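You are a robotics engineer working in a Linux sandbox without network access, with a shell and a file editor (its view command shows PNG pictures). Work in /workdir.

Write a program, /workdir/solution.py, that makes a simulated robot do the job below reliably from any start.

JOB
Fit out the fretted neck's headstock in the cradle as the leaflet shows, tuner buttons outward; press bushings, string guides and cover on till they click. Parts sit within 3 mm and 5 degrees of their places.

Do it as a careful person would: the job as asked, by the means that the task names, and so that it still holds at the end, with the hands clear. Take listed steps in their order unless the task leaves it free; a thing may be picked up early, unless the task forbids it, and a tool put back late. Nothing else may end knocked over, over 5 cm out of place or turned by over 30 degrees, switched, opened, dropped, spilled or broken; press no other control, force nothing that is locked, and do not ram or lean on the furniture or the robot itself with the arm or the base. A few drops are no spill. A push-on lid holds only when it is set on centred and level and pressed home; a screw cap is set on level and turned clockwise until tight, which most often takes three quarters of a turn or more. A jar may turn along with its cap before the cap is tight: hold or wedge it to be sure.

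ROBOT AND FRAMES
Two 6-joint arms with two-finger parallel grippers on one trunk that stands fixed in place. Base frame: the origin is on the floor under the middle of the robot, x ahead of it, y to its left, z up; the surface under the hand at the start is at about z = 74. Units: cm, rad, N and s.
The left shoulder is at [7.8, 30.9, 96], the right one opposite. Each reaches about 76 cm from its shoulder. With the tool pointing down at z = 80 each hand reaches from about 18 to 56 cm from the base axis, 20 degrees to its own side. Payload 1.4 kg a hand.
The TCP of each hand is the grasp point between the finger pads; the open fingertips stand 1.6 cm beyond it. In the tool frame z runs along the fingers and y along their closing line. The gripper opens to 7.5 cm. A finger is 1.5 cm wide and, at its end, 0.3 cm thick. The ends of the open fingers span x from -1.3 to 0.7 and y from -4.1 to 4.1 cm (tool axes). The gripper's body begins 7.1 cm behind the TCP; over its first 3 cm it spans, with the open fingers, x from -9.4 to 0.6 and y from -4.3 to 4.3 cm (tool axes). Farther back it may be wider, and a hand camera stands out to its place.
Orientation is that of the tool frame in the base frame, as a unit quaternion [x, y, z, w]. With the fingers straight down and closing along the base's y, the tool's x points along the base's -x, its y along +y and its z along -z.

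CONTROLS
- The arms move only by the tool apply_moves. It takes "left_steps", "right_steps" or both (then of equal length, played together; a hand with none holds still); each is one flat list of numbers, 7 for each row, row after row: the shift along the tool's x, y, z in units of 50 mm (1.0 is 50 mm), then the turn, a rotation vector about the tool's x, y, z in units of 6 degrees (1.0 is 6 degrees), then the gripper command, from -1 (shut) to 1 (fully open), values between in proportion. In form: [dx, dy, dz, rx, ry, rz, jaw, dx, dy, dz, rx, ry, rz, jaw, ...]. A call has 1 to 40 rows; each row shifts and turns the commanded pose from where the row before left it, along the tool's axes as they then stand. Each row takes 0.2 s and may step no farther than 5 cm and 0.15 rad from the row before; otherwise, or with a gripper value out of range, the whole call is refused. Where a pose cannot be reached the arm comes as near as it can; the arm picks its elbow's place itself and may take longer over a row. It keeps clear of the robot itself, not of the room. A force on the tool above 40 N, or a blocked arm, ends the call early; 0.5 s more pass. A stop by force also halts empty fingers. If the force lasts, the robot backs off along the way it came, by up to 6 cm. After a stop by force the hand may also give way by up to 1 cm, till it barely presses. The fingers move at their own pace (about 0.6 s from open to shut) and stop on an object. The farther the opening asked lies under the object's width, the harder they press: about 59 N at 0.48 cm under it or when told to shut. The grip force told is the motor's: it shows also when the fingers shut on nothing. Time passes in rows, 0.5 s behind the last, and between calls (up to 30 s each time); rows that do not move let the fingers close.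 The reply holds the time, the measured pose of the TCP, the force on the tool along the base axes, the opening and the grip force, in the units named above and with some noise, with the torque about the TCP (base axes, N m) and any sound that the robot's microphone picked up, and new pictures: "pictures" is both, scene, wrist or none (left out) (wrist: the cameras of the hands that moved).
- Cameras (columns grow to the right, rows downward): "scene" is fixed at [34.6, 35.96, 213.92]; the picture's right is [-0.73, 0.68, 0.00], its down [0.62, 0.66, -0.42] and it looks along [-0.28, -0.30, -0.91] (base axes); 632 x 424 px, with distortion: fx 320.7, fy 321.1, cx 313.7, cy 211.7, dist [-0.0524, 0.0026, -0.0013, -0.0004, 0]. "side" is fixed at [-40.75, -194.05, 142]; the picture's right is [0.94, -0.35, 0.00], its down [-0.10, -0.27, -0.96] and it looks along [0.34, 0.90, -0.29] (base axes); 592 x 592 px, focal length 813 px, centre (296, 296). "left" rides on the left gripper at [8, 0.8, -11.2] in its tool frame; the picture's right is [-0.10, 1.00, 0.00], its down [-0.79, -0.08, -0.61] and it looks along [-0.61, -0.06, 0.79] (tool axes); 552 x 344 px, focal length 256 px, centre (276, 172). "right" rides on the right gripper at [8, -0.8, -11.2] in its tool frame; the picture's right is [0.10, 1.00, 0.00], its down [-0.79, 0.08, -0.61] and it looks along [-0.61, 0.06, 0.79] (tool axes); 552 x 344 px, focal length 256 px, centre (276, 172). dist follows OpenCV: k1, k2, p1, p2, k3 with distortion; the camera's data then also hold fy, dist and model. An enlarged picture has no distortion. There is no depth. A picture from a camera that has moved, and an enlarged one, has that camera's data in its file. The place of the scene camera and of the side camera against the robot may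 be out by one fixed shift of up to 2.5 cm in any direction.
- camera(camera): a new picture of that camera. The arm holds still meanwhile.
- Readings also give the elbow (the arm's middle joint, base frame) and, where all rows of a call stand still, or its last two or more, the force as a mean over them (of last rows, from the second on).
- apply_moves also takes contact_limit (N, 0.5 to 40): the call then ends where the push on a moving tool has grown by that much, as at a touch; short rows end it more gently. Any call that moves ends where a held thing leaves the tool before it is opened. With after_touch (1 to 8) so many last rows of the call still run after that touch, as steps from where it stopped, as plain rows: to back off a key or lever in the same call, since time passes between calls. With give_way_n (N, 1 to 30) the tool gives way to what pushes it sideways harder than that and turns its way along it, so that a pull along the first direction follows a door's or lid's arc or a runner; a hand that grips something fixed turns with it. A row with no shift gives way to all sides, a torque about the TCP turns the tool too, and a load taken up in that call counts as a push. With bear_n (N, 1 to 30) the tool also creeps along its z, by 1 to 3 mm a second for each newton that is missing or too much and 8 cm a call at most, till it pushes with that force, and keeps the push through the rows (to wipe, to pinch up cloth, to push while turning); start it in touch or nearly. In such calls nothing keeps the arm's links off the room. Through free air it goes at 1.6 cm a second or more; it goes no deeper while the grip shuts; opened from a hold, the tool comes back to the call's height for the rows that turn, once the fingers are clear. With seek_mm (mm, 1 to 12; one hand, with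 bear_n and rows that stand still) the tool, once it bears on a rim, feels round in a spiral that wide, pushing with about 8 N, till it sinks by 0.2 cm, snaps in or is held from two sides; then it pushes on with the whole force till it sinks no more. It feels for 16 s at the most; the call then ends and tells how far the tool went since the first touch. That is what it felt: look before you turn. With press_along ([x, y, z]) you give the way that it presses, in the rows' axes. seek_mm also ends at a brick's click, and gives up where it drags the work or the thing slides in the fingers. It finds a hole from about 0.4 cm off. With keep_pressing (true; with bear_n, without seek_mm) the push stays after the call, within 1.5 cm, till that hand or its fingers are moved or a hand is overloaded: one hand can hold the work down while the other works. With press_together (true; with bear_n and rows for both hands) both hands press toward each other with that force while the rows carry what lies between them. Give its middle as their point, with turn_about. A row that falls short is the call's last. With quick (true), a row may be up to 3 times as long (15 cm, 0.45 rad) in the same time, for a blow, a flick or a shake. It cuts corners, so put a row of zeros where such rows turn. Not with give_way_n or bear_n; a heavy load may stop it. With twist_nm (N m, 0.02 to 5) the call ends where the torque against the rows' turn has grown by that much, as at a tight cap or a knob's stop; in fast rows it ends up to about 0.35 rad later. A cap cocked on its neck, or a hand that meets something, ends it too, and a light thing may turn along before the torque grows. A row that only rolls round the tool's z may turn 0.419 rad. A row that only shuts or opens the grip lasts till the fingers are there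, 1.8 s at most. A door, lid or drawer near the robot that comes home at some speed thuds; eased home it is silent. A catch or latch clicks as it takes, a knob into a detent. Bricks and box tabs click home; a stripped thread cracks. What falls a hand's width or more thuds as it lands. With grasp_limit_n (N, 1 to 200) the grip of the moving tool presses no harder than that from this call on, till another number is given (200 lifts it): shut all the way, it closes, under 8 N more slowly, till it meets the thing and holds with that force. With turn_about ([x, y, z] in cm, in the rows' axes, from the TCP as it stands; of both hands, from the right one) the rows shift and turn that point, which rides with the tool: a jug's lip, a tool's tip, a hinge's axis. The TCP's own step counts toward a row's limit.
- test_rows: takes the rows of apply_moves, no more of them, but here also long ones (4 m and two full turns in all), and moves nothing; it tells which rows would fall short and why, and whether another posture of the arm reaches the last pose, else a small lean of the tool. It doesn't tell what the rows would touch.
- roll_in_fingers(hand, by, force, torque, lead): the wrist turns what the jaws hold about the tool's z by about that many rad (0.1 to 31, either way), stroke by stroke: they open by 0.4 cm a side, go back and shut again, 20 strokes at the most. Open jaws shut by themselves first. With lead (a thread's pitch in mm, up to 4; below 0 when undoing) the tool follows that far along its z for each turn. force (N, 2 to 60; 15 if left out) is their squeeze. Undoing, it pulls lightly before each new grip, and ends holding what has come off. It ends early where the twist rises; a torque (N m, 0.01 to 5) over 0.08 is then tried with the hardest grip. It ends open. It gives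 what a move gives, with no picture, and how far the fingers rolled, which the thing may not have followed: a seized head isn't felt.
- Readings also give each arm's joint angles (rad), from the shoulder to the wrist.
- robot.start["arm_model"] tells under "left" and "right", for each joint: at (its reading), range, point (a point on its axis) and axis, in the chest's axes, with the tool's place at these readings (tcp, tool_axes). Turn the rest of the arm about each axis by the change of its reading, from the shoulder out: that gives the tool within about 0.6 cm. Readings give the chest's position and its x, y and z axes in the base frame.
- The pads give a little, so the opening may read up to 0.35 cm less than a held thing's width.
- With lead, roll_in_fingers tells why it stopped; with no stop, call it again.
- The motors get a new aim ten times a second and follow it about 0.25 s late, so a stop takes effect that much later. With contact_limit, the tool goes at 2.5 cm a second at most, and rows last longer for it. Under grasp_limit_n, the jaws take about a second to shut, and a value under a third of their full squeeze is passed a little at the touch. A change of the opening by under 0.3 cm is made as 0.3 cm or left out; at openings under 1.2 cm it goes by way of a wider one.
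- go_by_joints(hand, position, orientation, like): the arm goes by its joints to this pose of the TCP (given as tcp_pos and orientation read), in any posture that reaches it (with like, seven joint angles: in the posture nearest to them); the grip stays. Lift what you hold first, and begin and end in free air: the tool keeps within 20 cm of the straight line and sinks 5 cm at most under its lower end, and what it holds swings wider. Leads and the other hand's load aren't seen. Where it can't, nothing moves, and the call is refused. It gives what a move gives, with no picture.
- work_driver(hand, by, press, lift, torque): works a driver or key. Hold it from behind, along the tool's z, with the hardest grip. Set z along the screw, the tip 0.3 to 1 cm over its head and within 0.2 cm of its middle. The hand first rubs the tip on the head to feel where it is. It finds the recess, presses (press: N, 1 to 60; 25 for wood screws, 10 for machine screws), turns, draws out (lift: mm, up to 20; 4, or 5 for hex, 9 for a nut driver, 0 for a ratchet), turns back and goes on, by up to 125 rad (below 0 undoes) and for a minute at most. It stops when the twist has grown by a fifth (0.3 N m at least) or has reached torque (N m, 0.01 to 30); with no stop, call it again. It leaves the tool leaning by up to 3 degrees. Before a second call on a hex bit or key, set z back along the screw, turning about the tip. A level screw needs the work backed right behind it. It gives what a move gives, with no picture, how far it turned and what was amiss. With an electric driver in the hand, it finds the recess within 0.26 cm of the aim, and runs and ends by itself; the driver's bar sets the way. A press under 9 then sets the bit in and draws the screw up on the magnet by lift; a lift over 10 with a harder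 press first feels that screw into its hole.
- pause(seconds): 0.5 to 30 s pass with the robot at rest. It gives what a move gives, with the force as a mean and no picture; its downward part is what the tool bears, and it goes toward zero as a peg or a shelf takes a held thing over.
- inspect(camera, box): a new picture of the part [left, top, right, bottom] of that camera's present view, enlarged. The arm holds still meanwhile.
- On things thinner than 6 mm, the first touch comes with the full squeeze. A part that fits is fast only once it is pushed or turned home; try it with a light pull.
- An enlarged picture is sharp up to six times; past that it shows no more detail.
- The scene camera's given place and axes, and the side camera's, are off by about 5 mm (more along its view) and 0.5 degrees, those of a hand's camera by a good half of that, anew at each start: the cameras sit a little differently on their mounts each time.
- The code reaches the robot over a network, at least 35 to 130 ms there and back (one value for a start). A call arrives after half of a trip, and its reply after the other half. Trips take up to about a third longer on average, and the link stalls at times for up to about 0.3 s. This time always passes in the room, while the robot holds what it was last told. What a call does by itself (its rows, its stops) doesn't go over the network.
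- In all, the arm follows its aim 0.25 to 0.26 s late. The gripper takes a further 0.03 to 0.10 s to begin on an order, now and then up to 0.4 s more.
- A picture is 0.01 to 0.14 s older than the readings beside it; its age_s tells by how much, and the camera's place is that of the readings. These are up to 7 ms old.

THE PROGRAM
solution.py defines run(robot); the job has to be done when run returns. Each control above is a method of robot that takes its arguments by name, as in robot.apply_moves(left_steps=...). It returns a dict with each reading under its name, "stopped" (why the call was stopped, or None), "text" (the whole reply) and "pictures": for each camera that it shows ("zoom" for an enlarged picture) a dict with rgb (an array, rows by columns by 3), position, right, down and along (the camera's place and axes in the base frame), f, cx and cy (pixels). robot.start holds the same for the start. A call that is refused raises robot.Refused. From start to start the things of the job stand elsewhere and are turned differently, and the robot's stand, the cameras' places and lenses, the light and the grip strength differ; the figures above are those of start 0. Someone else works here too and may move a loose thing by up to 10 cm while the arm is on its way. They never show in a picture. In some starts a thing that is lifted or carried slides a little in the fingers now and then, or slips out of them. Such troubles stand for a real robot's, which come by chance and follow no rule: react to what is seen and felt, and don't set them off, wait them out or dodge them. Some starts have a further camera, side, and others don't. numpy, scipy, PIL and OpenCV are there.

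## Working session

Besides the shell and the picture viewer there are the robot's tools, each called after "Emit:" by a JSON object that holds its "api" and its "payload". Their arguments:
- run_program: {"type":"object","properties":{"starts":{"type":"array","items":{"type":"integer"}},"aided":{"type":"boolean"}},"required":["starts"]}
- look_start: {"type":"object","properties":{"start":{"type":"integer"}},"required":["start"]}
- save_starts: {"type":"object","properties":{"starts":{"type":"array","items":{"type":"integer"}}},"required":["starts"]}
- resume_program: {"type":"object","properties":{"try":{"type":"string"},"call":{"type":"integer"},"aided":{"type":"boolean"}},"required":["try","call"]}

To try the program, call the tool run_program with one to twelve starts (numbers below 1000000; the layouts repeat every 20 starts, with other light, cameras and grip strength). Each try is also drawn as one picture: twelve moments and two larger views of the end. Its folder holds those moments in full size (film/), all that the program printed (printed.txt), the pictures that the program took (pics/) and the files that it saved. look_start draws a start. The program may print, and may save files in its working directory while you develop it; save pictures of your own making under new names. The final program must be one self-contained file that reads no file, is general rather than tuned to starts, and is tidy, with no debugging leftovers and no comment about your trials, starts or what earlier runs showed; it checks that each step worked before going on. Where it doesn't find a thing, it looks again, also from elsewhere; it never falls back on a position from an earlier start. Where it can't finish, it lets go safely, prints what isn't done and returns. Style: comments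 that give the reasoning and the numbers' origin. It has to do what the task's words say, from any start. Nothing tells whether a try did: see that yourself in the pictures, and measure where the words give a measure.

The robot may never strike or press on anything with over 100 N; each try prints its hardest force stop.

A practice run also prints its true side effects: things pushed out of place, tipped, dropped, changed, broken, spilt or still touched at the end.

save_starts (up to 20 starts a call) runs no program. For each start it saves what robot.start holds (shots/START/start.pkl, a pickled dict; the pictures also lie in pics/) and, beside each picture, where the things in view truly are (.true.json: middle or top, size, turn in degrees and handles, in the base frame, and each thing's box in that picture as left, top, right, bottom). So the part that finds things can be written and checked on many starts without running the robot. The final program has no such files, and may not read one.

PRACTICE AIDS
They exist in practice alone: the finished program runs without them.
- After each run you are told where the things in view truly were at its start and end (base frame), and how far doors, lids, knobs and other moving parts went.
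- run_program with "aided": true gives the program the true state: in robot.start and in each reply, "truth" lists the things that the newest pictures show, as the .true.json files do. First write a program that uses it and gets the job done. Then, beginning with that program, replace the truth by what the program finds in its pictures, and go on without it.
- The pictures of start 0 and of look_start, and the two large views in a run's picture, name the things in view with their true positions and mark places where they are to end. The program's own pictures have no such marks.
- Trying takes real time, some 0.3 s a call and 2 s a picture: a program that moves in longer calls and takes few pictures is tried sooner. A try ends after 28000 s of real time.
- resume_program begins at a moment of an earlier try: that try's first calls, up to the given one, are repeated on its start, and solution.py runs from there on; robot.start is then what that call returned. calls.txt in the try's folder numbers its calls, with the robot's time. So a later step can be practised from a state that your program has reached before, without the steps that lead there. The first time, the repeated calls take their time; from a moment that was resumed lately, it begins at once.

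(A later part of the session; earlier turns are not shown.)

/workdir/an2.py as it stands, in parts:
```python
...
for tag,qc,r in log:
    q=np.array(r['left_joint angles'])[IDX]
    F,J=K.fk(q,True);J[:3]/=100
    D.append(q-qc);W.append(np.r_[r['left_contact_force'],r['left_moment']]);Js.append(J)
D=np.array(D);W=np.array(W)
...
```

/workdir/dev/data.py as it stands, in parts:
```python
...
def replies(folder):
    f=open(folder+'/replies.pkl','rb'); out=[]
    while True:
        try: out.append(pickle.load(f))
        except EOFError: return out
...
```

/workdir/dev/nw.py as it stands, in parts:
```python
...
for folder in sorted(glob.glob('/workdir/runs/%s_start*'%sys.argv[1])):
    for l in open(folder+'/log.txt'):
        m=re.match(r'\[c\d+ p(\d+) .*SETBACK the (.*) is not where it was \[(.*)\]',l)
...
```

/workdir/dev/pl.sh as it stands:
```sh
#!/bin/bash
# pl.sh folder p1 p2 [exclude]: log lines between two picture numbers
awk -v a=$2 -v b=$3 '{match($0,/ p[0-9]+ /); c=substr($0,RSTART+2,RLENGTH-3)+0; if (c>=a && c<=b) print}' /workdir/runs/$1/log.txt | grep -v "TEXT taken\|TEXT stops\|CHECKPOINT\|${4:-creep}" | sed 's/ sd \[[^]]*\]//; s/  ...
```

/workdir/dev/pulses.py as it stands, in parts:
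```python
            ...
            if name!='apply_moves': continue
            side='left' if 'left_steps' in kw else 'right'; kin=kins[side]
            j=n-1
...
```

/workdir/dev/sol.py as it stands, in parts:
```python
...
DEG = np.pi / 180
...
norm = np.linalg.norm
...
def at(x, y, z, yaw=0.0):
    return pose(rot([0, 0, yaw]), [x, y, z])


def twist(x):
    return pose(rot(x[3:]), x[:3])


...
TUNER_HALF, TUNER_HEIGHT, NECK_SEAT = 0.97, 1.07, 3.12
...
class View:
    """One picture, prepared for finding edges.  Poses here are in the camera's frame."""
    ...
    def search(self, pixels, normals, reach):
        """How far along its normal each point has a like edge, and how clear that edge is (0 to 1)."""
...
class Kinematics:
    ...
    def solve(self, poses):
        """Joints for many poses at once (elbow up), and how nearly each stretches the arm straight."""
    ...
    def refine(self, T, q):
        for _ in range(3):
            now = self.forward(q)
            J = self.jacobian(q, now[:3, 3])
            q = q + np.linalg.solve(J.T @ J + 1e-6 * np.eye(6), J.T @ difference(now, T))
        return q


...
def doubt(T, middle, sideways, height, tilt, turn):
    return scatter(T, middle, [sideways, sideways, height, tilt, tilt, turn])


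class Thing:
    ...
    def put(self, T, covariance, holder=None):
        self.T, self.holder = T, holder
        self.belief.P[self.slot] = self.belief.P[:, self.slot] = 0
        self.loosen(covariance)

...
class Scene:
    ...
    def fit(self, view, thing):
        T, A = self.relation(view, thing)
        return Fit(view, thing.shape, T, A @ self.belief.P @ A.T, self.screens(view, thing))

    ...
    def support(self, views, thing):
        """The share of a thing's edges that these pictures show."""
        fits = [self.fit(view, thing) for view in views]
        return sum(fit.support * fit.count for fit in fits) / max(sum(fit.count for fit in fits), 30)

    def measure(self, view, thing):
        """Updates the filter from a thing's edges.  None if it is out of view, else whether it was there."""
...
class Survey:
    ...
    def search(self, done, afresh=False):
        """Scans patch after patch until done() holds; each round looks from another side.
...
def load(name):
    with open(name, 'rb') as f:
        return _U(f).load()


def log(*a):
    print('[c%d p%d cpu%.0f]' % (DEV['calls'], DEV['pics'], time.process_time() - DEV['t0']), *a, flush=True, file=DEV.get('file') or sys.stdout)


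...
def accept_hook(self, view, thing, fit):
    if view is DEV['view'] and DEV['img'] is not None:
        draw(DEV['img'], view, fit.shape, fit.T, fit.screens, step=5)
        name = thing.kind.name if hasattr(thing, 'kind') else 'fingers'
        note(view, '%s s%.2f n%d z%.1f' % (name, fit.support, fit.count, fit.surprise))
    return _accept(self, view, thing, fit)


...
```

View /workdir/v/a.png

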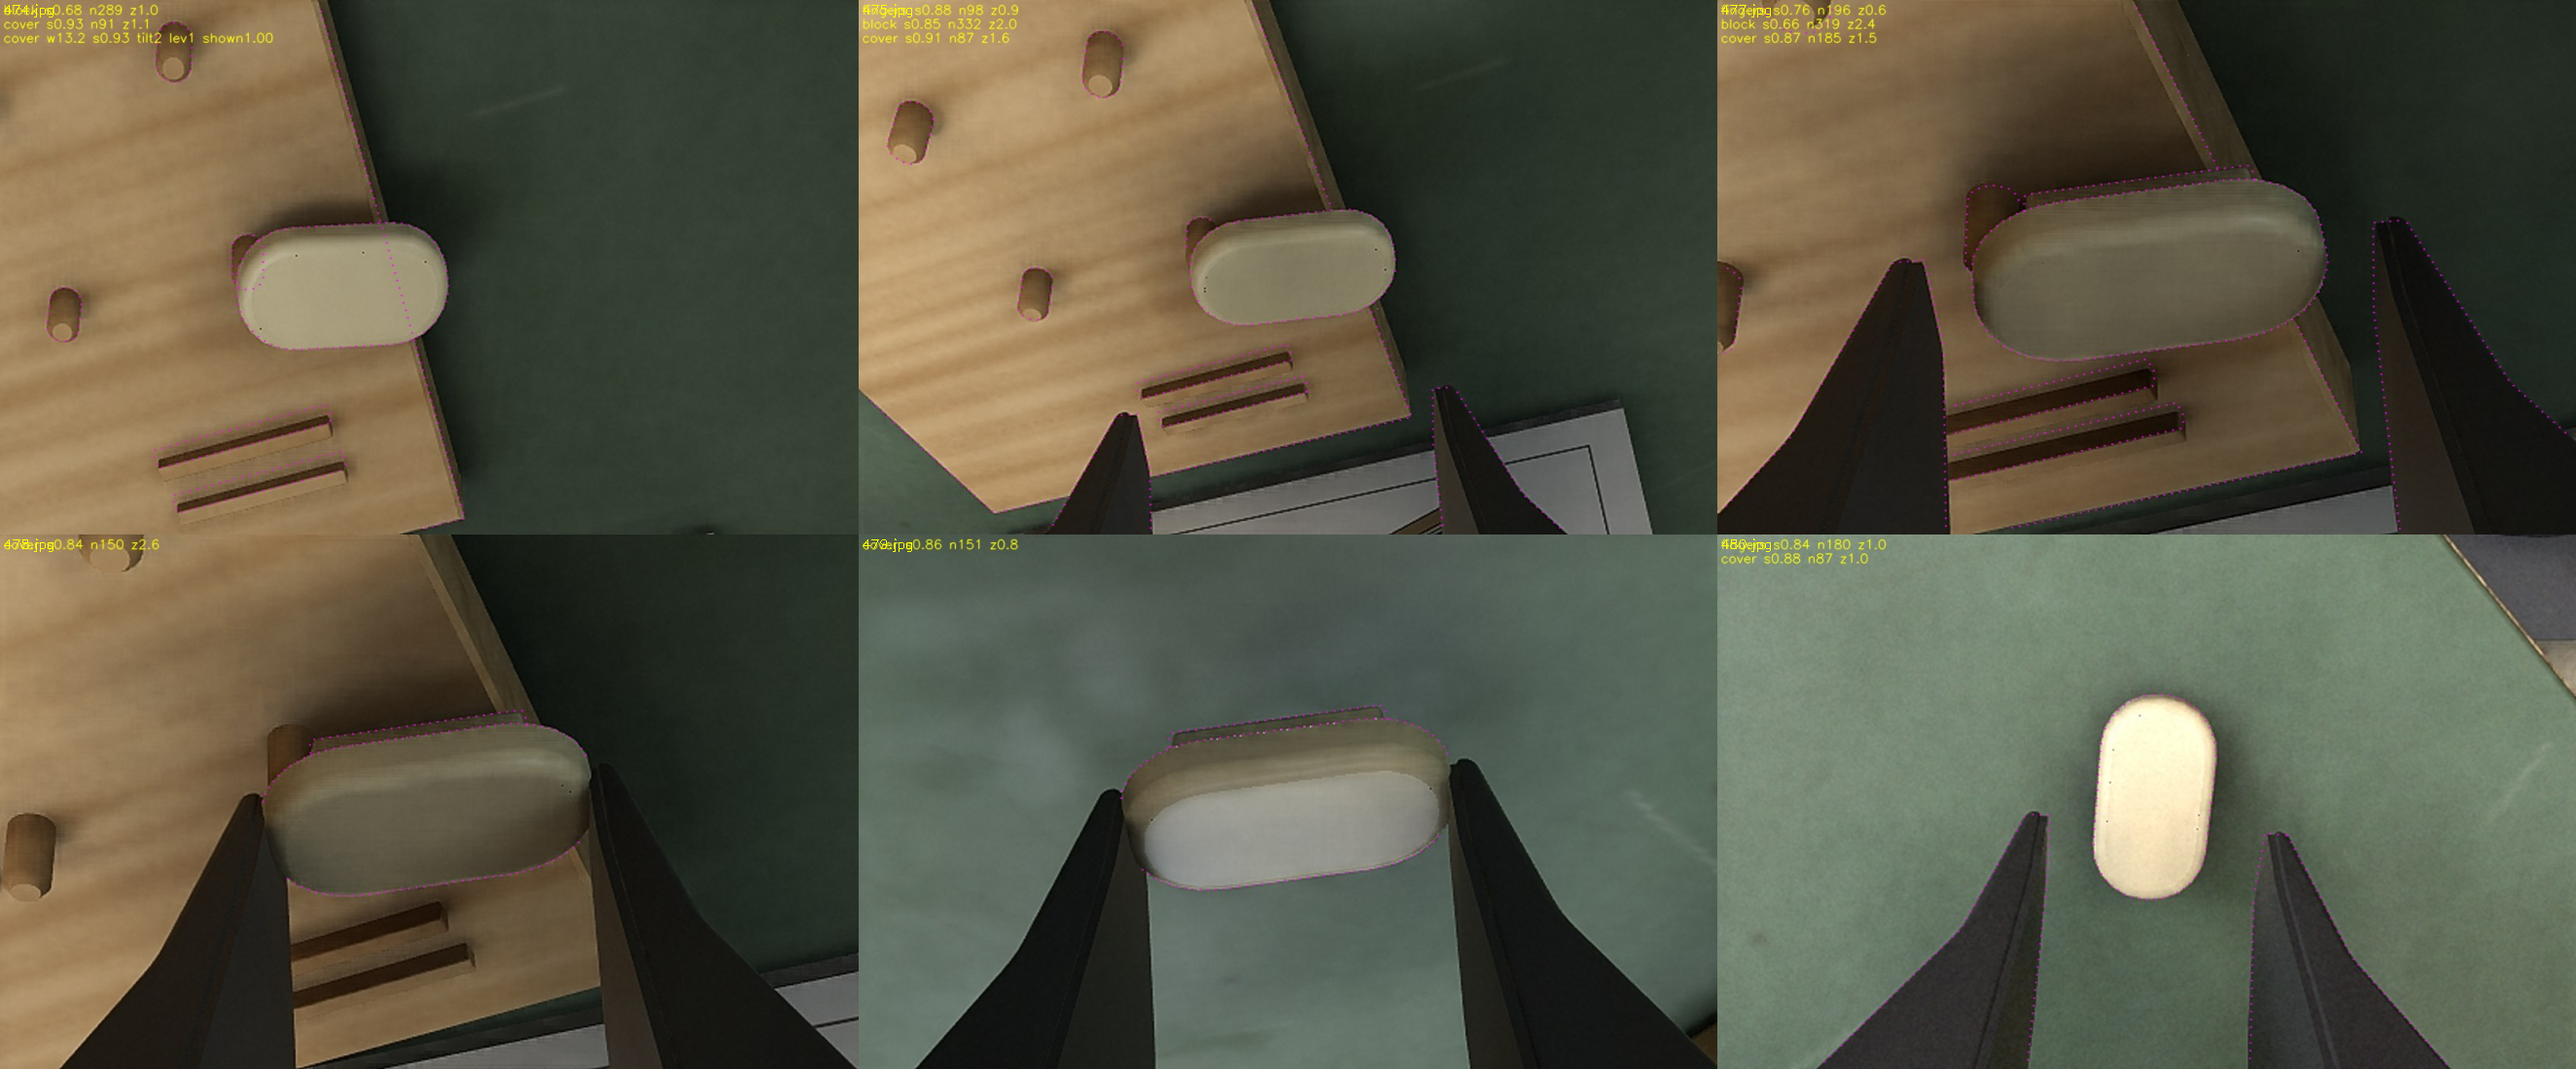

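View /workdir/v/b.png

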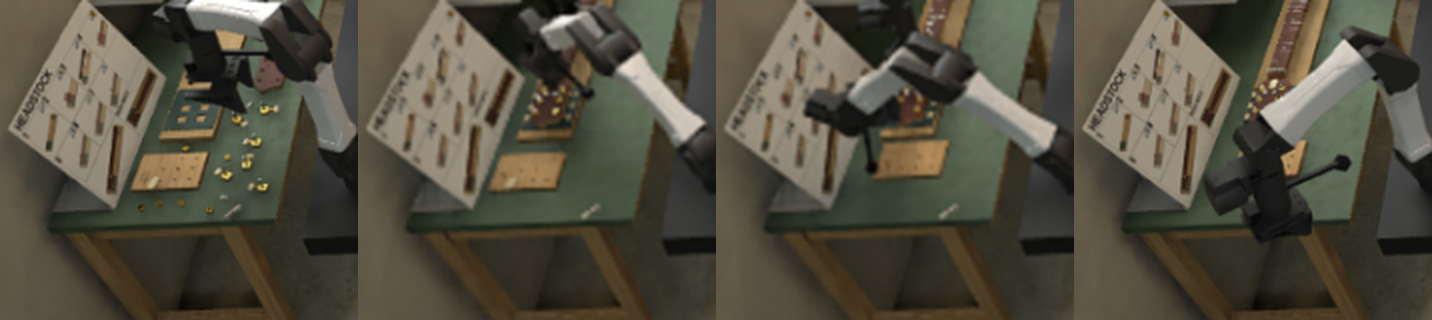

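```bash
cd /workdir && dev/pl.sh 025_start132 650 781 "creep\|grip\|confirm\|watch\|move\|RECOVER" | cut -c1-140 | awk 'NR<=105'
```

```text
2017 p650 held [0.26 -0. 1.36] tilt 0.8
2017 p650 INSERT nut [-9.3 0. 1.9]
2024 p652 failed neck left s0.77 n293 z6.1
2024 p652 failed neck left s0.77 n293 z6.1
2024 p652 observe xy [0.082 0.228] h 2.262 tilt 0.3 turn 0.3 TRUTH slotted bone nut [52.7, -12.6, 81.7] yaw -90.0 tilt 0
2027 p654 observe xy [0.413 -0.015] h 0.749 tilt 0.5 turn 0.1 TRUTH slotted bone nut [52.7, -12.8, 80.5] yaw -89.0 tilt 1
2032 p656 observe xy [0.143 -0.003] h 0.774 tilt 0.1 turn 0.2 TRUTH slotted bone nut [52.5, -12.8, 80.5] yaw -89.0 tilt 1
2036 p658 observe xy [0.104 0.002] h 0.770 tilt 0.6 turn 0.3 TRUTH slotted bone nut [52.4, -12.8, 80.5] yaw -89.0 tilt 1
2038 p658 push 2.0 0 [0. 11.2 0. -0. -0. 0. ] got [0.6 12.5 -10.9 7.3 1.8 1. ] tcp [-0.023 -0.02 -0.325] in 2
2040 p660 observe xy [0.066 0.022] h 0.509 tilt 1.1 turn 0.3 TRUTH slotted bone nut [52.4, -12.8, 80.2] yaw -89.0 tilt 1
2044 p660 push 2.0 0.008 [0. 5.7 0. -0. 0. 0. ] got [1.5 4.3 -4.6 2.5 1. 0.3] tcp [0.001 0.03 -0.105] in 4
2046 p662 observe xy [0.132 0.003] h 0.445 tilt 1.2 turn 0.3 TRUTH slotted bone nut [52.5, -12.8, 80.2] yaw -89.0 tilt 1
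2050 p662 push 2.0 0.016 [0. 4.2 0. 0. -0. 0. ] got [-0.1 3.1 -3.2 1.6 0.7 -0.2] tcp [0.021 -0.032 -0.089] in 4
2052 p664 observe xy [0.132 0.039] h 0.365 tilt 1.5 turn 0.4 TRUTH slotted bone nut [52.4, -12.8, 80.1] yaw -89.0 tilt 1
2055 p664 push 4.0 0.0 [-6.5 -25.7 68.8 -61.9 -17. 4.9] got [-8.8 -30.2 58.5 -53.6 -20.6 7.6] tcp [0.028 -0.157 -0.048] in 3
2057 p666 observe xy [0.189 0.009] h 0.315 tilt 0.7 turn 0.5 TRUTH slotted bone nut [52.5, -12.8, 80.0] yaw -90.0 tilt 1
2059 p666 push 4.0 0.008 [4.4 7.1 2.9 -1.4 6.9 -6.6] got [7.8 1.4 -1.7 -0.1 8.6 -7.9] tcp [-0.042 0.168 -0.029] in 2
2061 p668 observe xy [0.073 0.331] h 0.454 tilt 0.4 turn 0.2 TRUTH slotted bone nut [52.5, -12.8, 80.1] yaw -89.0 tilt 0
2067 p668 push 4.0 0.016 [-5.6 6.8 9.3 -8.6 -0.6 -2.8] got [-9.5 0.7 0.1 -3.3 -16.4 -4.3] tcp [0.183 -0.338 -0.041] in 6
2069 p670 observe xy [0.277 0.02 ] h 0.308 tilt 0.9 TRUTH slotted bone nut [52.6, -12.8, 80.0] yaw -89.0 tilt 1
2072 p670 push 4.0 0.016 [7.2 -0. 15.8 -9. 15.8 3.2] got [11. -2.7 2.9 -2.7 20.2 2.3] tcp [-0.053 0.15 0.025] in 3
2074 p672 observe xy [0.308 0.012] h 0.309 tilt 0.6 TRUTH slotted bone nut [52.6, -12.8, 80.0] yaw -89.0 tilt 0
2081 p674 observe xy [0.036 0.006] h 0.280 tilt 0.2 turn 0.1 TRUTH slotted bone nut [52.3, -12.7, 80.0] yaw -89.0 tilt 0
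2081 p674 let go
2085 p676 sound nut [-9.3 0. ] 0.75 xy [0.048 -0.012] h 0.262 tilt 1.2 turn 0.5 TRUTH slotted bone nut [52.3, -12.7, 80.0] yaw -89.0 tilt 0
2085 p676 REVIEW nut
2091 p678 sound nut [-9.3 0. ] 0.83 xy [0.004 0.162] h 0.296 tilt 0.3 turn 0.2 TRUTH slotted bone nut [52.3, -12.7, 80.0] yaw -89.0 tilt 0
2091 p678 seats DDDDDDDDDDDDDDDD-
2091 p678 SETBACK the nut is not in its seat [52.501 -12.578 78.996]
2096 p679 follow_up block [48.92 12.81 73.99]
2096 p679 REVIEW nut
2102 p681 seats DDDDDDDDDDDDDDDD-
2106 p683 failed neck right s0.10 n108 z1.4
2106 p683 failed MH right s0.19 n45 z0.3
2106 p683 take_in [56.7 7.6 76.1] refused nut w3.5 s0.66 tilt90 lev1 shown0.50
2107 p684 take_in [57.7 19.3 74.8] TAKEN nut w8.3 s0.71 tilt89 lev1 shown0.77
2107 p684 PLAN nut [52.5 -12.2 79.9] right cost 3.0 hold 1 yaw -270 pitch 25 open 5.3 seat [-9.3 0. 1.9]
2111 p685 failed bushing right s0.26 n45 z0.7
2111 p685 failed MH right s0.31 n46 z1.6
2113 p686 failed bushing right s0.18 n69 z0.2
2113 p686 failed MH right s0.22 n60 z0.8
2113 p686 failed bushing right s0.12 n60 z0.7
2113 p686 failed MH right s0.19 n65 z1.1
2115 p687 failed bushing right s0.18 n64 z0.3
2115 p687 failed MH right s0.30 n59 z1.4
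2115 p687 failed bushing right s0.14 n27 z0.4
2115 p687 failed MH right s0.23 n46 z0.8
2124 p688 failed bushing right s0.19 n57 z0.5
2124 p688 failed MH right s0.27 n58 z1.2
2124 p688 failed bushing right s0.12 n56 z0.3
2124 p688 failed MH right s0.21 n48 z0.4
2127 p689 held [0.41 0. 1.43] tilt 4.6
2127 p689 INSERT nut [-9.3 0. 1.9]
2133 p691 failed neck left s0.66 n356 z7.0
2133 p691 failed neck left s0.65 n348 z6.2
2133 p691 observe xy [-0.12 0.168] h 1.940 tilt 0.3 turn 0.2 TRUTH slotted bone nut [52.3, -12.8, 81.4] yaw -89.0 tilt 3
2136 p693 failed neck left s0.51 n278 z6.0
2136 p693 failed nut left s0.68 n184 z8.9
2136 p693 observe ONE-EYED xy [-0.158 -0.03 ] h 0.707 tilt 0.1 turn 0.3 TRUTH slotted bone nut [52.3, -12.9, 80.3] yaw -89.0 tilt 3
2146 p695 failed nut left s0.68 n188 z8.8
2146 p695 observe ONE-EYED xy [-0.112 -0.217] h 0.703 tilt 0.5 turn 0.2 TRUTH slotted bone nut [52.3, -12.9, 80.3] yaw -89.0 tilt 3
2152 p697 failed nut left s0.58 n195 z9.8
2152 p697 observe ONE-EYED xy [0.018 -0.072] h 0.713 tilt 0.8 turn 0.2 TRUTH slotted bone nut [52.4, -12.8, 80.3] yaw -89.0 tilt 3
2157 p699 failed nut left s0.66 n188 z10.4
2157 p699 observe ONE-EYED xy [0.049 -0.024] h 0.714 tilt 0.9 turn 0.2 TRUTH slotted bone nut [52.5, -12.7, 80.3] yaw -89.0 tilt 3
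2159 p699 push 2.0 0 [0. 10.2 0. -0. -0. -0. ] got [-0.3 7.7 -5.4 2. -0.7 -0.4] tcp [0.004 0.01 -0.213] in 2
2161 p701 failed nut left s0.30 n240 z10.2
2161 p701 observe ONE-EYED xy [-0.029 -0.063] h 0.434 tilt 1.1 turn 0.4 TRUTH slotted bone nut [52.4, -12.7, 80.0] yaw -89.0 tilt 3
2167 p701 push 2.0 0.008 [0. 4.3 0. -0. -0. -0. ] got [0.5 3. -4.9 -0.6 -1.1 0. ] tcp [0.058 0.117 -0.007] in 6
2169 p703 failed nut left s0.52 n180 z11.1
2169 p703 observe ONE-EYED xy [0.03 0.06] h 0.443 tilt 0.7 turn 0.3 TRUTH slotted bone nut [52.4, -12.7, 80.0] yaw -89.0 tilt 3
2175 p703 push 2.0 0.016 [0. 4.2 0. -0. 0. -0. ] got [-0.7 2.9 -6.6 0.5 -0.9 0.8] tcp [0.094 0.051 0.038] in 6
2177 p705 SLIDE [-0. -0. 0. 0. 0. 0.] support 0.71
2177 p705 failed nut left s0.34 n266 z9.1
2177 p705 observe ONE-EYED xy [0.085 0.101] h 0.410 tilt 0.8 turn 0.2 TRUTH slotted bone nut [52.5, -12.6, 80.0] yaw -89.0 tilt 3
2181 p707 SLIDE [-0.32 -0. -0.2 -0. 8.95 -0. ] support 0.72
2181 p707 failed nut left s0.69 n206 z14.2
2181 p707 observe ONE-EYED xy [-0.048 0.073] h 0.890 tilt 0.7 turn 0.1 TRUTH slotted bone nut [52.4, -12.5, 80.5] yaw -89.0 tilt 2
2187 p709 failed nut left s0.68 n179 z7.8
2187 p709 observe ONE-EYED xy [0.205 0.328] h 1.022 tilt 0.9 turn 0.2 TRUTH slotted bone nut [52.6, -12.7, 80.5] yaw -89.0 tilt 3
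2195 p711 failed nut left s0.69 n180 z7.2
2195 p711 observe ONE-EYED xy [0.162 0.189] h 1.049 tilt 0.7 turn 0.1 TRUTH slotted bone nut [52.6, -12.8, 80.5] yaw -89.0 tilt 3
2198 p713 observe xy [0.162 0.217] h 0.989 tilt 0.4 turn 0.3 TRUTH slotted bone nut [52.6, -12.9, 80.5] yaw -89.0 tilt 3
2206 p715 failed nut left s0.68 n176 z7.0
2206 p715 observe ONE-EYED xy [0.198 0.04 ] h 0.958 tilt 1.0 turn 0.3 TRUTH slotted bone nut [52.6, -13.0, 80.5] yaw -89.0 tilt 4
2209 p715 push 2.0 0 [0. 15.1 0. -0. -0. 0. ] got [-0.4 18.5 0.3 0.3 -3.4 -0.9] tcp [-0.258 -0.075 -0.877] in 3
2211 p717 failed nut left s0.71 n125 z8.9
2211 p717 observe ONE-EYED xy [-0.105 -0.004] h 0.054 tilt 1.5 turn 0.4 TRUTH slotted bone nut [52.3, -13.1, 79.6] yaw -88.0 tilt 4
2214 p719 failed nut left s0.71 n128 z8.2
2214 p719 observe ONE-EYED xy [-0.029 -0.004] h 0.069 tilt 1.7 turn 0.2 TRUTH slotted bone nut [52.4, -13.1, 79.6] yaw -89.0 tilt 4
2214 p719 let go
2218 p721 failed nut right s0.73 n256 z7.0
2218 p721 sound nut [-9.3 0. ] 0.77 xy [0.075 0.054] h 0.051 tilt 1.3 turn 0.6 TRUTH slotted bone nut [52.4, -13.1, 79.6] yaw -89.0 tilt 0
2218 p721 CHECK nut done
2218 p721 REVIEW nut
2224 p723 sound nut [-9.3 0. ] 0.84 xy [0.13 -0.153] h -0.194 tilt 0.7 turn 0.8 TRUTH slotted bone nut [52.4, -13.1, 79.6] yaw -89.0 tilt 0
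2224 p723 seats DDDDDDDDDDDDDDDD-
2224 p723 PLAN nut [52.6 -12.7 79.4] right cost 3.6 hold 1 yaw -269 pitch 25 open 5.3 seat [-9.3 0. 1.9]
2228 p724 failed bushing right s0.23 n40 z0.3
2228 p724 failed MH right s0.19 n42 z0.4
2230 p725 failed bushing right s0.22 n69 z1.2
2230 p725 failed MH right s0.23 n43 z0.8
2232 p726 failed MH right s0.19 n43 z0.5
2238 p728 held [0.31 0. 1.45] tilt 3.3
2238 p728 INSERT nut [-9.3 0. 1.9]
```

```bash
cd /workdir && sed -n '/^class Fit/,$p' src/3_vision.py; grep -c "failed neck" runs/02[45]_start*/log.txt | tr '\n' ' ' | sed 's/runs\///g; s/\/log.txt//g'
```

```text
class Fit:
    """A shape brought onto a picture's edges, from an expected pose with a covariance of its twist."""

    def __init__(self, view, shape, expected, covariance, screens=()):
        self.view, self.shape, self.screens = view, shape, screens
        self.expected, self.covariance = expected, covariance
        self.T, self.support, self.core, self.count, self.surprise = expected, 0.0, 0.0, 0, 0.0
        points, normals = view.edges(shape, expected, screens)
        if len(points) < 12:
            return
        self.slack = self.model_error(points)
        self.covariance = covariance + self.slack
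        J = view.motion(expected, points)[1]
        spread = np.sqrt(np.einsum('nij,jk,nik->n', J, self.covariance, J).mean())
        reaches = [2.5, 2, 1.5, 1.2, 1.2]
        if spread > 2.5:
            cell = int(np.clip(spread / 7, 2, 6))
            self.T = self.sweep(points, normals, J, spread, cell)
            reaches = [2 * cell, 1.5 * cell, 1.5 * cell, cell + 1, 3] + reaches
        self.settle(reaches)

    def model_error(self, points):
        """Covariance for what no number of edge points averages out: shading, blur, size errors.

        A third of a pixel plus 0.1 mm sideways; turn and distance follow from that over the extent."""
        middle = points.mean(0)
        extent = max(np.sqrt(((points - middle) ** 2).sum(1).mean()), 0.3)
        eye = inv(self.expected)[:3, 3]
        distance = norm(middle - eye)
        blur = 0.01 + 0.3 * distance / self.view.f
        A = adjoint(pose(swing(UP, middle - eye), middle))
        self.ray = A[:, 2]
        sigma = np.array([0.7, 0.7, distance / extent, 1.5 / extent, 1.5 / extent, 1 / extent]) * blur
        return (A * sigma ** 2) @ A.T

    def sweep(self, points, normals, J, spread, cell):
        """Best shift of the whole outline, tried for the likeliest changes of its form."""
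        values, vectors = np.linalg.eigh(self.covariance)
        root = vectors * np.sqrt(np.maximum(values, 0))
        mean = J.mean(0) @ root
        _, sizes, modes = np.linalg.svd(((J @ root) - mean).reshape(-1, 6) / np.sqrt(len(J)), full_matrices=False)
        grids = [np.linspace(-2.2, 2.2, 2 * n + 1) if n else [0.0]
                 for n in np.minimum((1.2 * sizes[:3] / cell).astype(int), [4, 2, 1])]
        cells = int(min(3 * spread, 100) / cell) + 1
        shifts = np.stack(np.meshgrid(*[np.arange(-cells, cells + 1) * cell] * 2), -1)
        stiffness = np.linalg.inv(mean @ mean.T + cell ** 2 * np.eye(2))
        odds = np.einsum('...i,ij,...j', shifts, stiffness, shifts)
        best = (-np.inf, None)
        for amounts in np.stack(np.meshgrid(*grids), -1).reshape(-1, 3):
            moved = (J @ root - mean) @ (amounts @ modes[:3])
            pixels = self.view.project(apply(self.expected, points)) + moved
            score = self.view.votes(self.view.edge_maps(cell), normals, pixels, cells, cell) / len(points)
            score -= 0.004 * (odds + amounts @ amounts)
            if score.max() > best[0]:
                best = (score.max(), moved + shifts.reshape(-1, 2)[score.argmax()])
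        goal, T = self.view.project(apply(self.expected, points)) + best[1], self.expected
        for _ in range(3):
            pixels, J = self.view.motion(T, points)
            J = J.reshape(-1, 6)
            T = self.step(T, J.T @ J * 0.1, J.T @ (goal - pixels).ravel() * 0.1)
        return T

    def step(self, T, information, pull):
        x = untwist(inv(self.expected) @ T)
        gain = np.linalg.solve(np.eye(6) + self.covariance @ information, self.covariance)
        return self.expected @ twist(gain @ (pull + information @ x))

    def settle(self, reaches):
        for i, reach in enumerate(reaches):
            if i in (0, len(reaches) - 4):
                points, normals = self.view.edges(self.shape, self.T, self.screens)
                if len(points) < 12:
                    return
            pixels, J = self.view.motion(self.T, points)
            offset, clear = self.view.search(pixels, normals, reach)
            J = np.einsum('ni,nij->nj', normals, J)
            weight = clear / (1 + (offset / (0.7 * reach)) ** 2) ** 2
            self.information, self.pull = J.T @ (J * weight[:, None]), J.T @ (weight * offset)
            if i < len(reaches) - 1:
                self.T = self.step(self.T, self.information, self.pull)
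        self.pixels, self.match = np.clip(pixels, 0, self.view.size - 1), clear * np.exp(-0.5 * (offset / 1.1) ** 2)
        self.count, self.support = len(points), self.match.mean()
        # Long straight edges match anywhere along them: only the edges round a large thing's origin prove it.
        near = norm(points[:, :2], axis=1) < 6
        self.core = self.match[near].sum() / max(near.sum(), 30)
        x = untwist(inv(self.expected) @ self.T)
        self.surprise = np.sqrt(x @ np.linalg.solve(self.covariance, x))

024_start100:0 024_start104:0 024_start106:0 024_start107:0 024_start108:0 024_start109:0 024_start110:0 024_start111:0 024_start112:1 024_start114:0 024_start116:0 024_start119:0 025_start1001:0 025_start1002:1 025_start1003:0 025_start1005:0 025_start120:0 025_start126:1 025_start129:0 025_start130:0 025_start131:0 025_start132:121 025_start134:0 025_start138:2 
```

```bash
cd /workdir/dev && cat > /tmp/s.py <<'E'
from data import *
import sol
S0, S1 = load('/workdir/runs/025_start132/snap/206.pkl'), load('/workdir/runs/025_start132/snap/207.pkl')
scene = S1['scene']
views = []
for S in (S0, S1):
    v = View(S['picture']); v.arm = scene.arms[S['arm'].side == 'right' if hasattr(S['arm'], 'side') else S['arm'] == 'right']; views.append(v)
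for v in views:
    f = scene.fit(v, scene.cradle); print('cradle', v.arm.side, '%.2f n%d z%.1f' % (f.support, f.count, f.surprise), scene.measure(v, scene.cradle))
neck = scene.neck
for h in np.linspace(0, 2.62, 10):
    T = at(0, 0, NECK_SEAT + h)
    neck.put(T, doubt(T, np.zeros(3), 0.06, 0.12, *np.array([1.5, 3]) * DEG * 10 / neck.shape.radius), scene.cradle)
    print('%.2f' % h, '%.3f' % scene.support(views, neck), ['%.2f n%d z%.1f' % (f.support, f.count, f.surprise) for f in (scene.fit(v, neck) for v in views)])
E
python3 - < /tmp/s.py
```

```text
cradle left 0.82 n371 z1.3 True
cradle right 0.86 n185 z1.8 True
0.00 0.861 ['0.88 n465 z1.1', '0.82 n219 z1.5']
0.29 0.862 ['0.88 n465 z2.1', '0.82 n219 z1.9']
0.58 0.857 ['0.88 n461 z3.9', '0.81 n218 z2.7']
0.87 0.863 ['0.88 n466 z6.2', '0.82 n219 z3.5']
1.16 0.613 ['0.52 n464 z8.6', '0.81 n219 z4.5']
1.46 0.461 ['0.30 n475 z6.5', '0.82 n219 z5.5']
1.75 0.359 ['0.16 n492 z3.4', '0.81 n219 z6.4']
2.04 0.338 ['0.13 n492 z4.9', '0.81 n219 z7.4']
2.33 0.295 ['0.10 n492 z2.1', '0.73 n218 z8.4']
2.62 0.239 ['0.16 n474 z6.4', '0.41 n211 z2.2']
```

```bash
cd /workdir && cat > /tmp/m.py <<'E'
import re, glob, numpy as np
n = 0; bad = []
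for f in sorted(glob.glob('runs/02[45]_start*/log.txt')):
    for l in open(f):
        m = re.search(r'\[c(\d+).*move (\w+) \[([^\]]*)\] lean(\d+) miss \[([^\]]*)\] in (\d+)', l)
        if m:
            miss = np.array(m[5].split(), float); n += 1
            if np.linalg.norm(miss) > 0.45 and (int(m[6]) >= 3 or np.linalg.norm(miss) > 0.8): bad.append((f.split('/')[1], m[1], m[2], m[3], m[4], miss, m[6]))
print(n, len(bad))
for b in bad[:40]: print(*b)
E
python3 /tmp/m.py; cat > /tmp/r2.py <<'E'
import sys
from data import *
R = {r[0]: r for r in replies('/workdir/runs/025_start132')}
S = load('/workdir/runs/025_start132/snap/468.pkl')
arm = S['scene'].arms[0]; cmd = arm.command
print('band', arm.band*1000, 'centre', arm.centre*1000, 'q', arm.q, arm.kin.limits.T)
for c in range(1361, 1368):
    if 'left_steps' not in R[c][2]: continue
    rows = np.array(R[c][2]['left_steps']).reshape(-1, 7); qs = []
    for row in rows:
        cmd = cmd @ twist(np.r_[row[:3]*5, row[3:6]*6*DEG])
        qs.append(arm.kin.refine(cmd, arm.kin.solve(cmd[None])[0][0]))
    q = np.array(R[c][3]['left_joint angles'])[arm.kin.MOVING]
    print(c, 'q', q, 'lead', ((qs[-2] - q) * 1000).round(), 'end', ((qs[-1] - q) * 1000).round(), 'stretch %.3f' % arm.kin.solve(cmd[None])[1][0], R[c][3]['left_contact_force'], R[c][3]['text'][-100:].replace('\n', '|'))
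E
cd dev; python3 - < /tmp/r2.py
```

```text
3445 97
024_start100 133 right 29.01  8.27 79.35 5 [-0.18 -0.33 -0.98] 1
024_start100 903 left 48.91 -3.03 82.56 25 [-0.09  0.15 -0.99] 1
024_start100 932 left 49.12 -3.06 83.71 25 [-0.28  0.23 -1.4 ] 1
024_start100 947 right 31.94 18.31 77.73 25 [-0.2  -0.4  -1.16] 1
024_start100 1093 right 27.31  6.99 78.44 1 [-0.15 -0.28 -0.83] 1
024_start104 402 left 60.72 -1.7  82.88 41 [-0.1   0.15 -1.07] 1
024_start104 1265 right 58.97 -0.75 82.08 37 [-0.34  0.23 -0.41] 4
024_start107 152 right 30.04  4.64 79.4  0 [-0.14 -0.17 -0.79] 1
024_start107 373 right 23.57 18.36 79.9  20 [0.14 0.35 0.39] 4
024_start108 128 left 33.6  15.57 79.82 5 [ 0.37 -0.24  0.11] 4
024_start108 336 left 49.03  6.27 82.86 5 [-0.33  0.09 -0.94] 1
024_start108 1088 left 49.05 -0.95 83.22 27 [-0.01  0.2  -1.17] 1
024_start108 1119 left 49.24 -1.15 83.71 25 [-0.23  0.21 -1.25] 1
024_start108 1220 left 48.07  0.66 84.15 20 [-0.12  0.05 -0.79] 1
024_start108 1425 left 46.94 -2.41 82.39 25 [-0.21  0.21 -0.88] 1
024_start108 1605 left 46.37 -6.73 83.44 36 [-0.22  0.28 -1.16] 1
024_start109 1365 left 47.    2.17 82.45 21 [-0.3   0.15 -0.89] 1
024_start109 1400 left 47.14  1.83 83.75 20 [-0.16  0.08 -0.81] 1
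024_start110 842 right 51.48 -1.1  81.77 25 [-0.32 -0.26 -0.45] 4
024_start110 1074 left 56.13 -0.78 83.67 35 [-0.15  0.14 -0.8 ] 1
024_start111 1155 left 44.5  -1.39 83.7  14 [-0.22  0.21 -0.77] 1
024_start111 1619 left 41.81 -6.71 83.47 21 [-0.32  0.28 -0.96] 1
024_start112 370 left 54.68  1.02 82.97 31 [-0.17  0.14 -1.07] 1
024_start112 534 right  52.47 -29.51  82.53 16 [-0.32  0.16 -0.37] 4
024_start112 622 right  51.42 -29.35  83.69 17 [-0.48  0.12 -0.68] 1
024_start112 1327 left 54.4  -6.54 83.08 35 [-0.09  0.1  -0.84] 1
024_start112 1351 left 54.59 -6.47 83.68 34 [-0.26  0.11 -1.03] 1
024_start112 1714 left 57.47 17.78 84.47 0 [ 0.3  -0.1   0.94] 1
024_start114 793 left 54.85 12.06 83.05 21 [-0.28  0.18 -0.82] 1
024_start116 586 left 62.03 27.79 79.09 30 [-0.31  0.01 -0.9 ] 1
024_start116 849 left 60.    5.6  82.85 35 [-0.21  0.07 -1.26] 1
024_start119 360 left 59.17  0.57 82.92 36 [-0.16  0.13 -1.05] 1
024_start119 811 left 54.18 -3.09 82.83 37 [-0.07  0.1  -0.82] 1
024_start119 999 left 59.33  0.25 83.64 35 [-0.08  0.01 -0.9 ] 1
024_start119 1330 right 57.74 -2.06 82.69 39 [-0.23 -0.07 -0.78] 1
024_start119 1360 right 57.92 -1.93 84.06 35 [-0.14 -0.08 -0.94] 1
025_start1001 402 left 65.37 37.43 79.49 35 [-0.11 -0.02 -0.82] 1
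025_start1002 220 left 40.87 17.72 79.85 35 [ 0.57 -0.18  0.35] 4
025_start1002 263 left 55.56 -1.51 82.92 34 [-0.06  0.04 -0.88] 1
025_start1002 305 left 60.39  5.86 82.91 36 [-0.08  0.02 -0.8 ] 1
band [12.19440892 33.85066339 15.11260554 19.68743967 18.19803744 16.99321683] centre [0. 0. 0. 0. 0. 0.] q [ 0.27845514  1.12553057  0.77194303  1.24476024  1.55909305 -1.59751426] [[-2.58309 -1.53589  0.03491 -1.53589  0.03491 -2.05949]
 [ 3.01942  2.05949  3.05433  1.53589  3.10669  2.05949]]
1361 q [ 0.279  1.159  0.81   1.173  1.566 -1.611] lead [  1.  23.  30. -28.  19. -16.] end [  1. -11.  14.  -9.   0.   1.] stretch 0.958 [4.5, -2.0, 0.0] chest axes: [[1.0, 0.0, 0.0], [0.0, 1.0, 0.0], [0.0, 0.0, 1.0]]|stops so far: 1, the hardest at 40 N
1362 q [ 0.279  1.157  0.834  1.157  1.566 -1.611] lead [  1. -43.  14. -17.   0.   1.] end [  1. -12.  -5.   5.   0.   1.] stretch 0.957 [9.5, -2.6, -1.3] chest axes: [[1.0, 0.0, 0.0], [0.0, 1.0, 0.0], [0.0, 0.0, 1.0]]|stops so far: 1, the hardest at 40 N
1363 q [ 0.279  1.157  0.815  1.176  1.566 -1.611] lead [  1. -43.  -6.   9.   0.   1.] end [  1. -12.  12. -14.   0.   1.] stretch 0.957 [9.1, -1.8, -0.4] chest axes: [[1.0, 0.0, 0.0], [0.0, 1.0, 0.0], [0.0, 0.0, 1.0]]|stops so far: 1, the hardest at 40 N
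1364 q [ 0.279  1.154  0.84   1.154  1.566 -1.611] lead [  1. -40.   4. -14.   0.   1.] end [  1.  -9. -13.   8.   0.   1.] stretch 0.957 [3.8, -1.2, -0.9] chest axes: [[1.0, 0.0, 0.0], [0.0, 1.0, 0.0], [0.0, 0.0, 1.0]]|stops so far: 1, the hardest at 40 N
1366 q [ 0.279  1.154  0.848  1.15   1.566 -1.611] lead [  1.  -7. -13.   6.   0.   2.] end [ 1. -4. -5. -0.  0.  2.] stretch 0.955 [2.4, -1.3, -0.6] chest axes: [[1.0, 0.0, 0.0], [0.0, 1.0, 0.0], [0.0, 0.0, 1.0]]|stops so far: 1, the hardest at 40 N
1367 q [ 0.279  1.127  0.796  1.243  1.566 -1.611] lead [  1. -38. -24.  19.   1.   1.] end [ 1. -7. -7. -3.  1.  1.] stretch 0.963 [-3.6, 2.3, -1.3] chest axes: [[1.0, 0.0, 0.0], [0.0, 1.0, 0.0], [0.0, 0.0, 1.0]]|stops so far: 1, the hardest at 40 N
```

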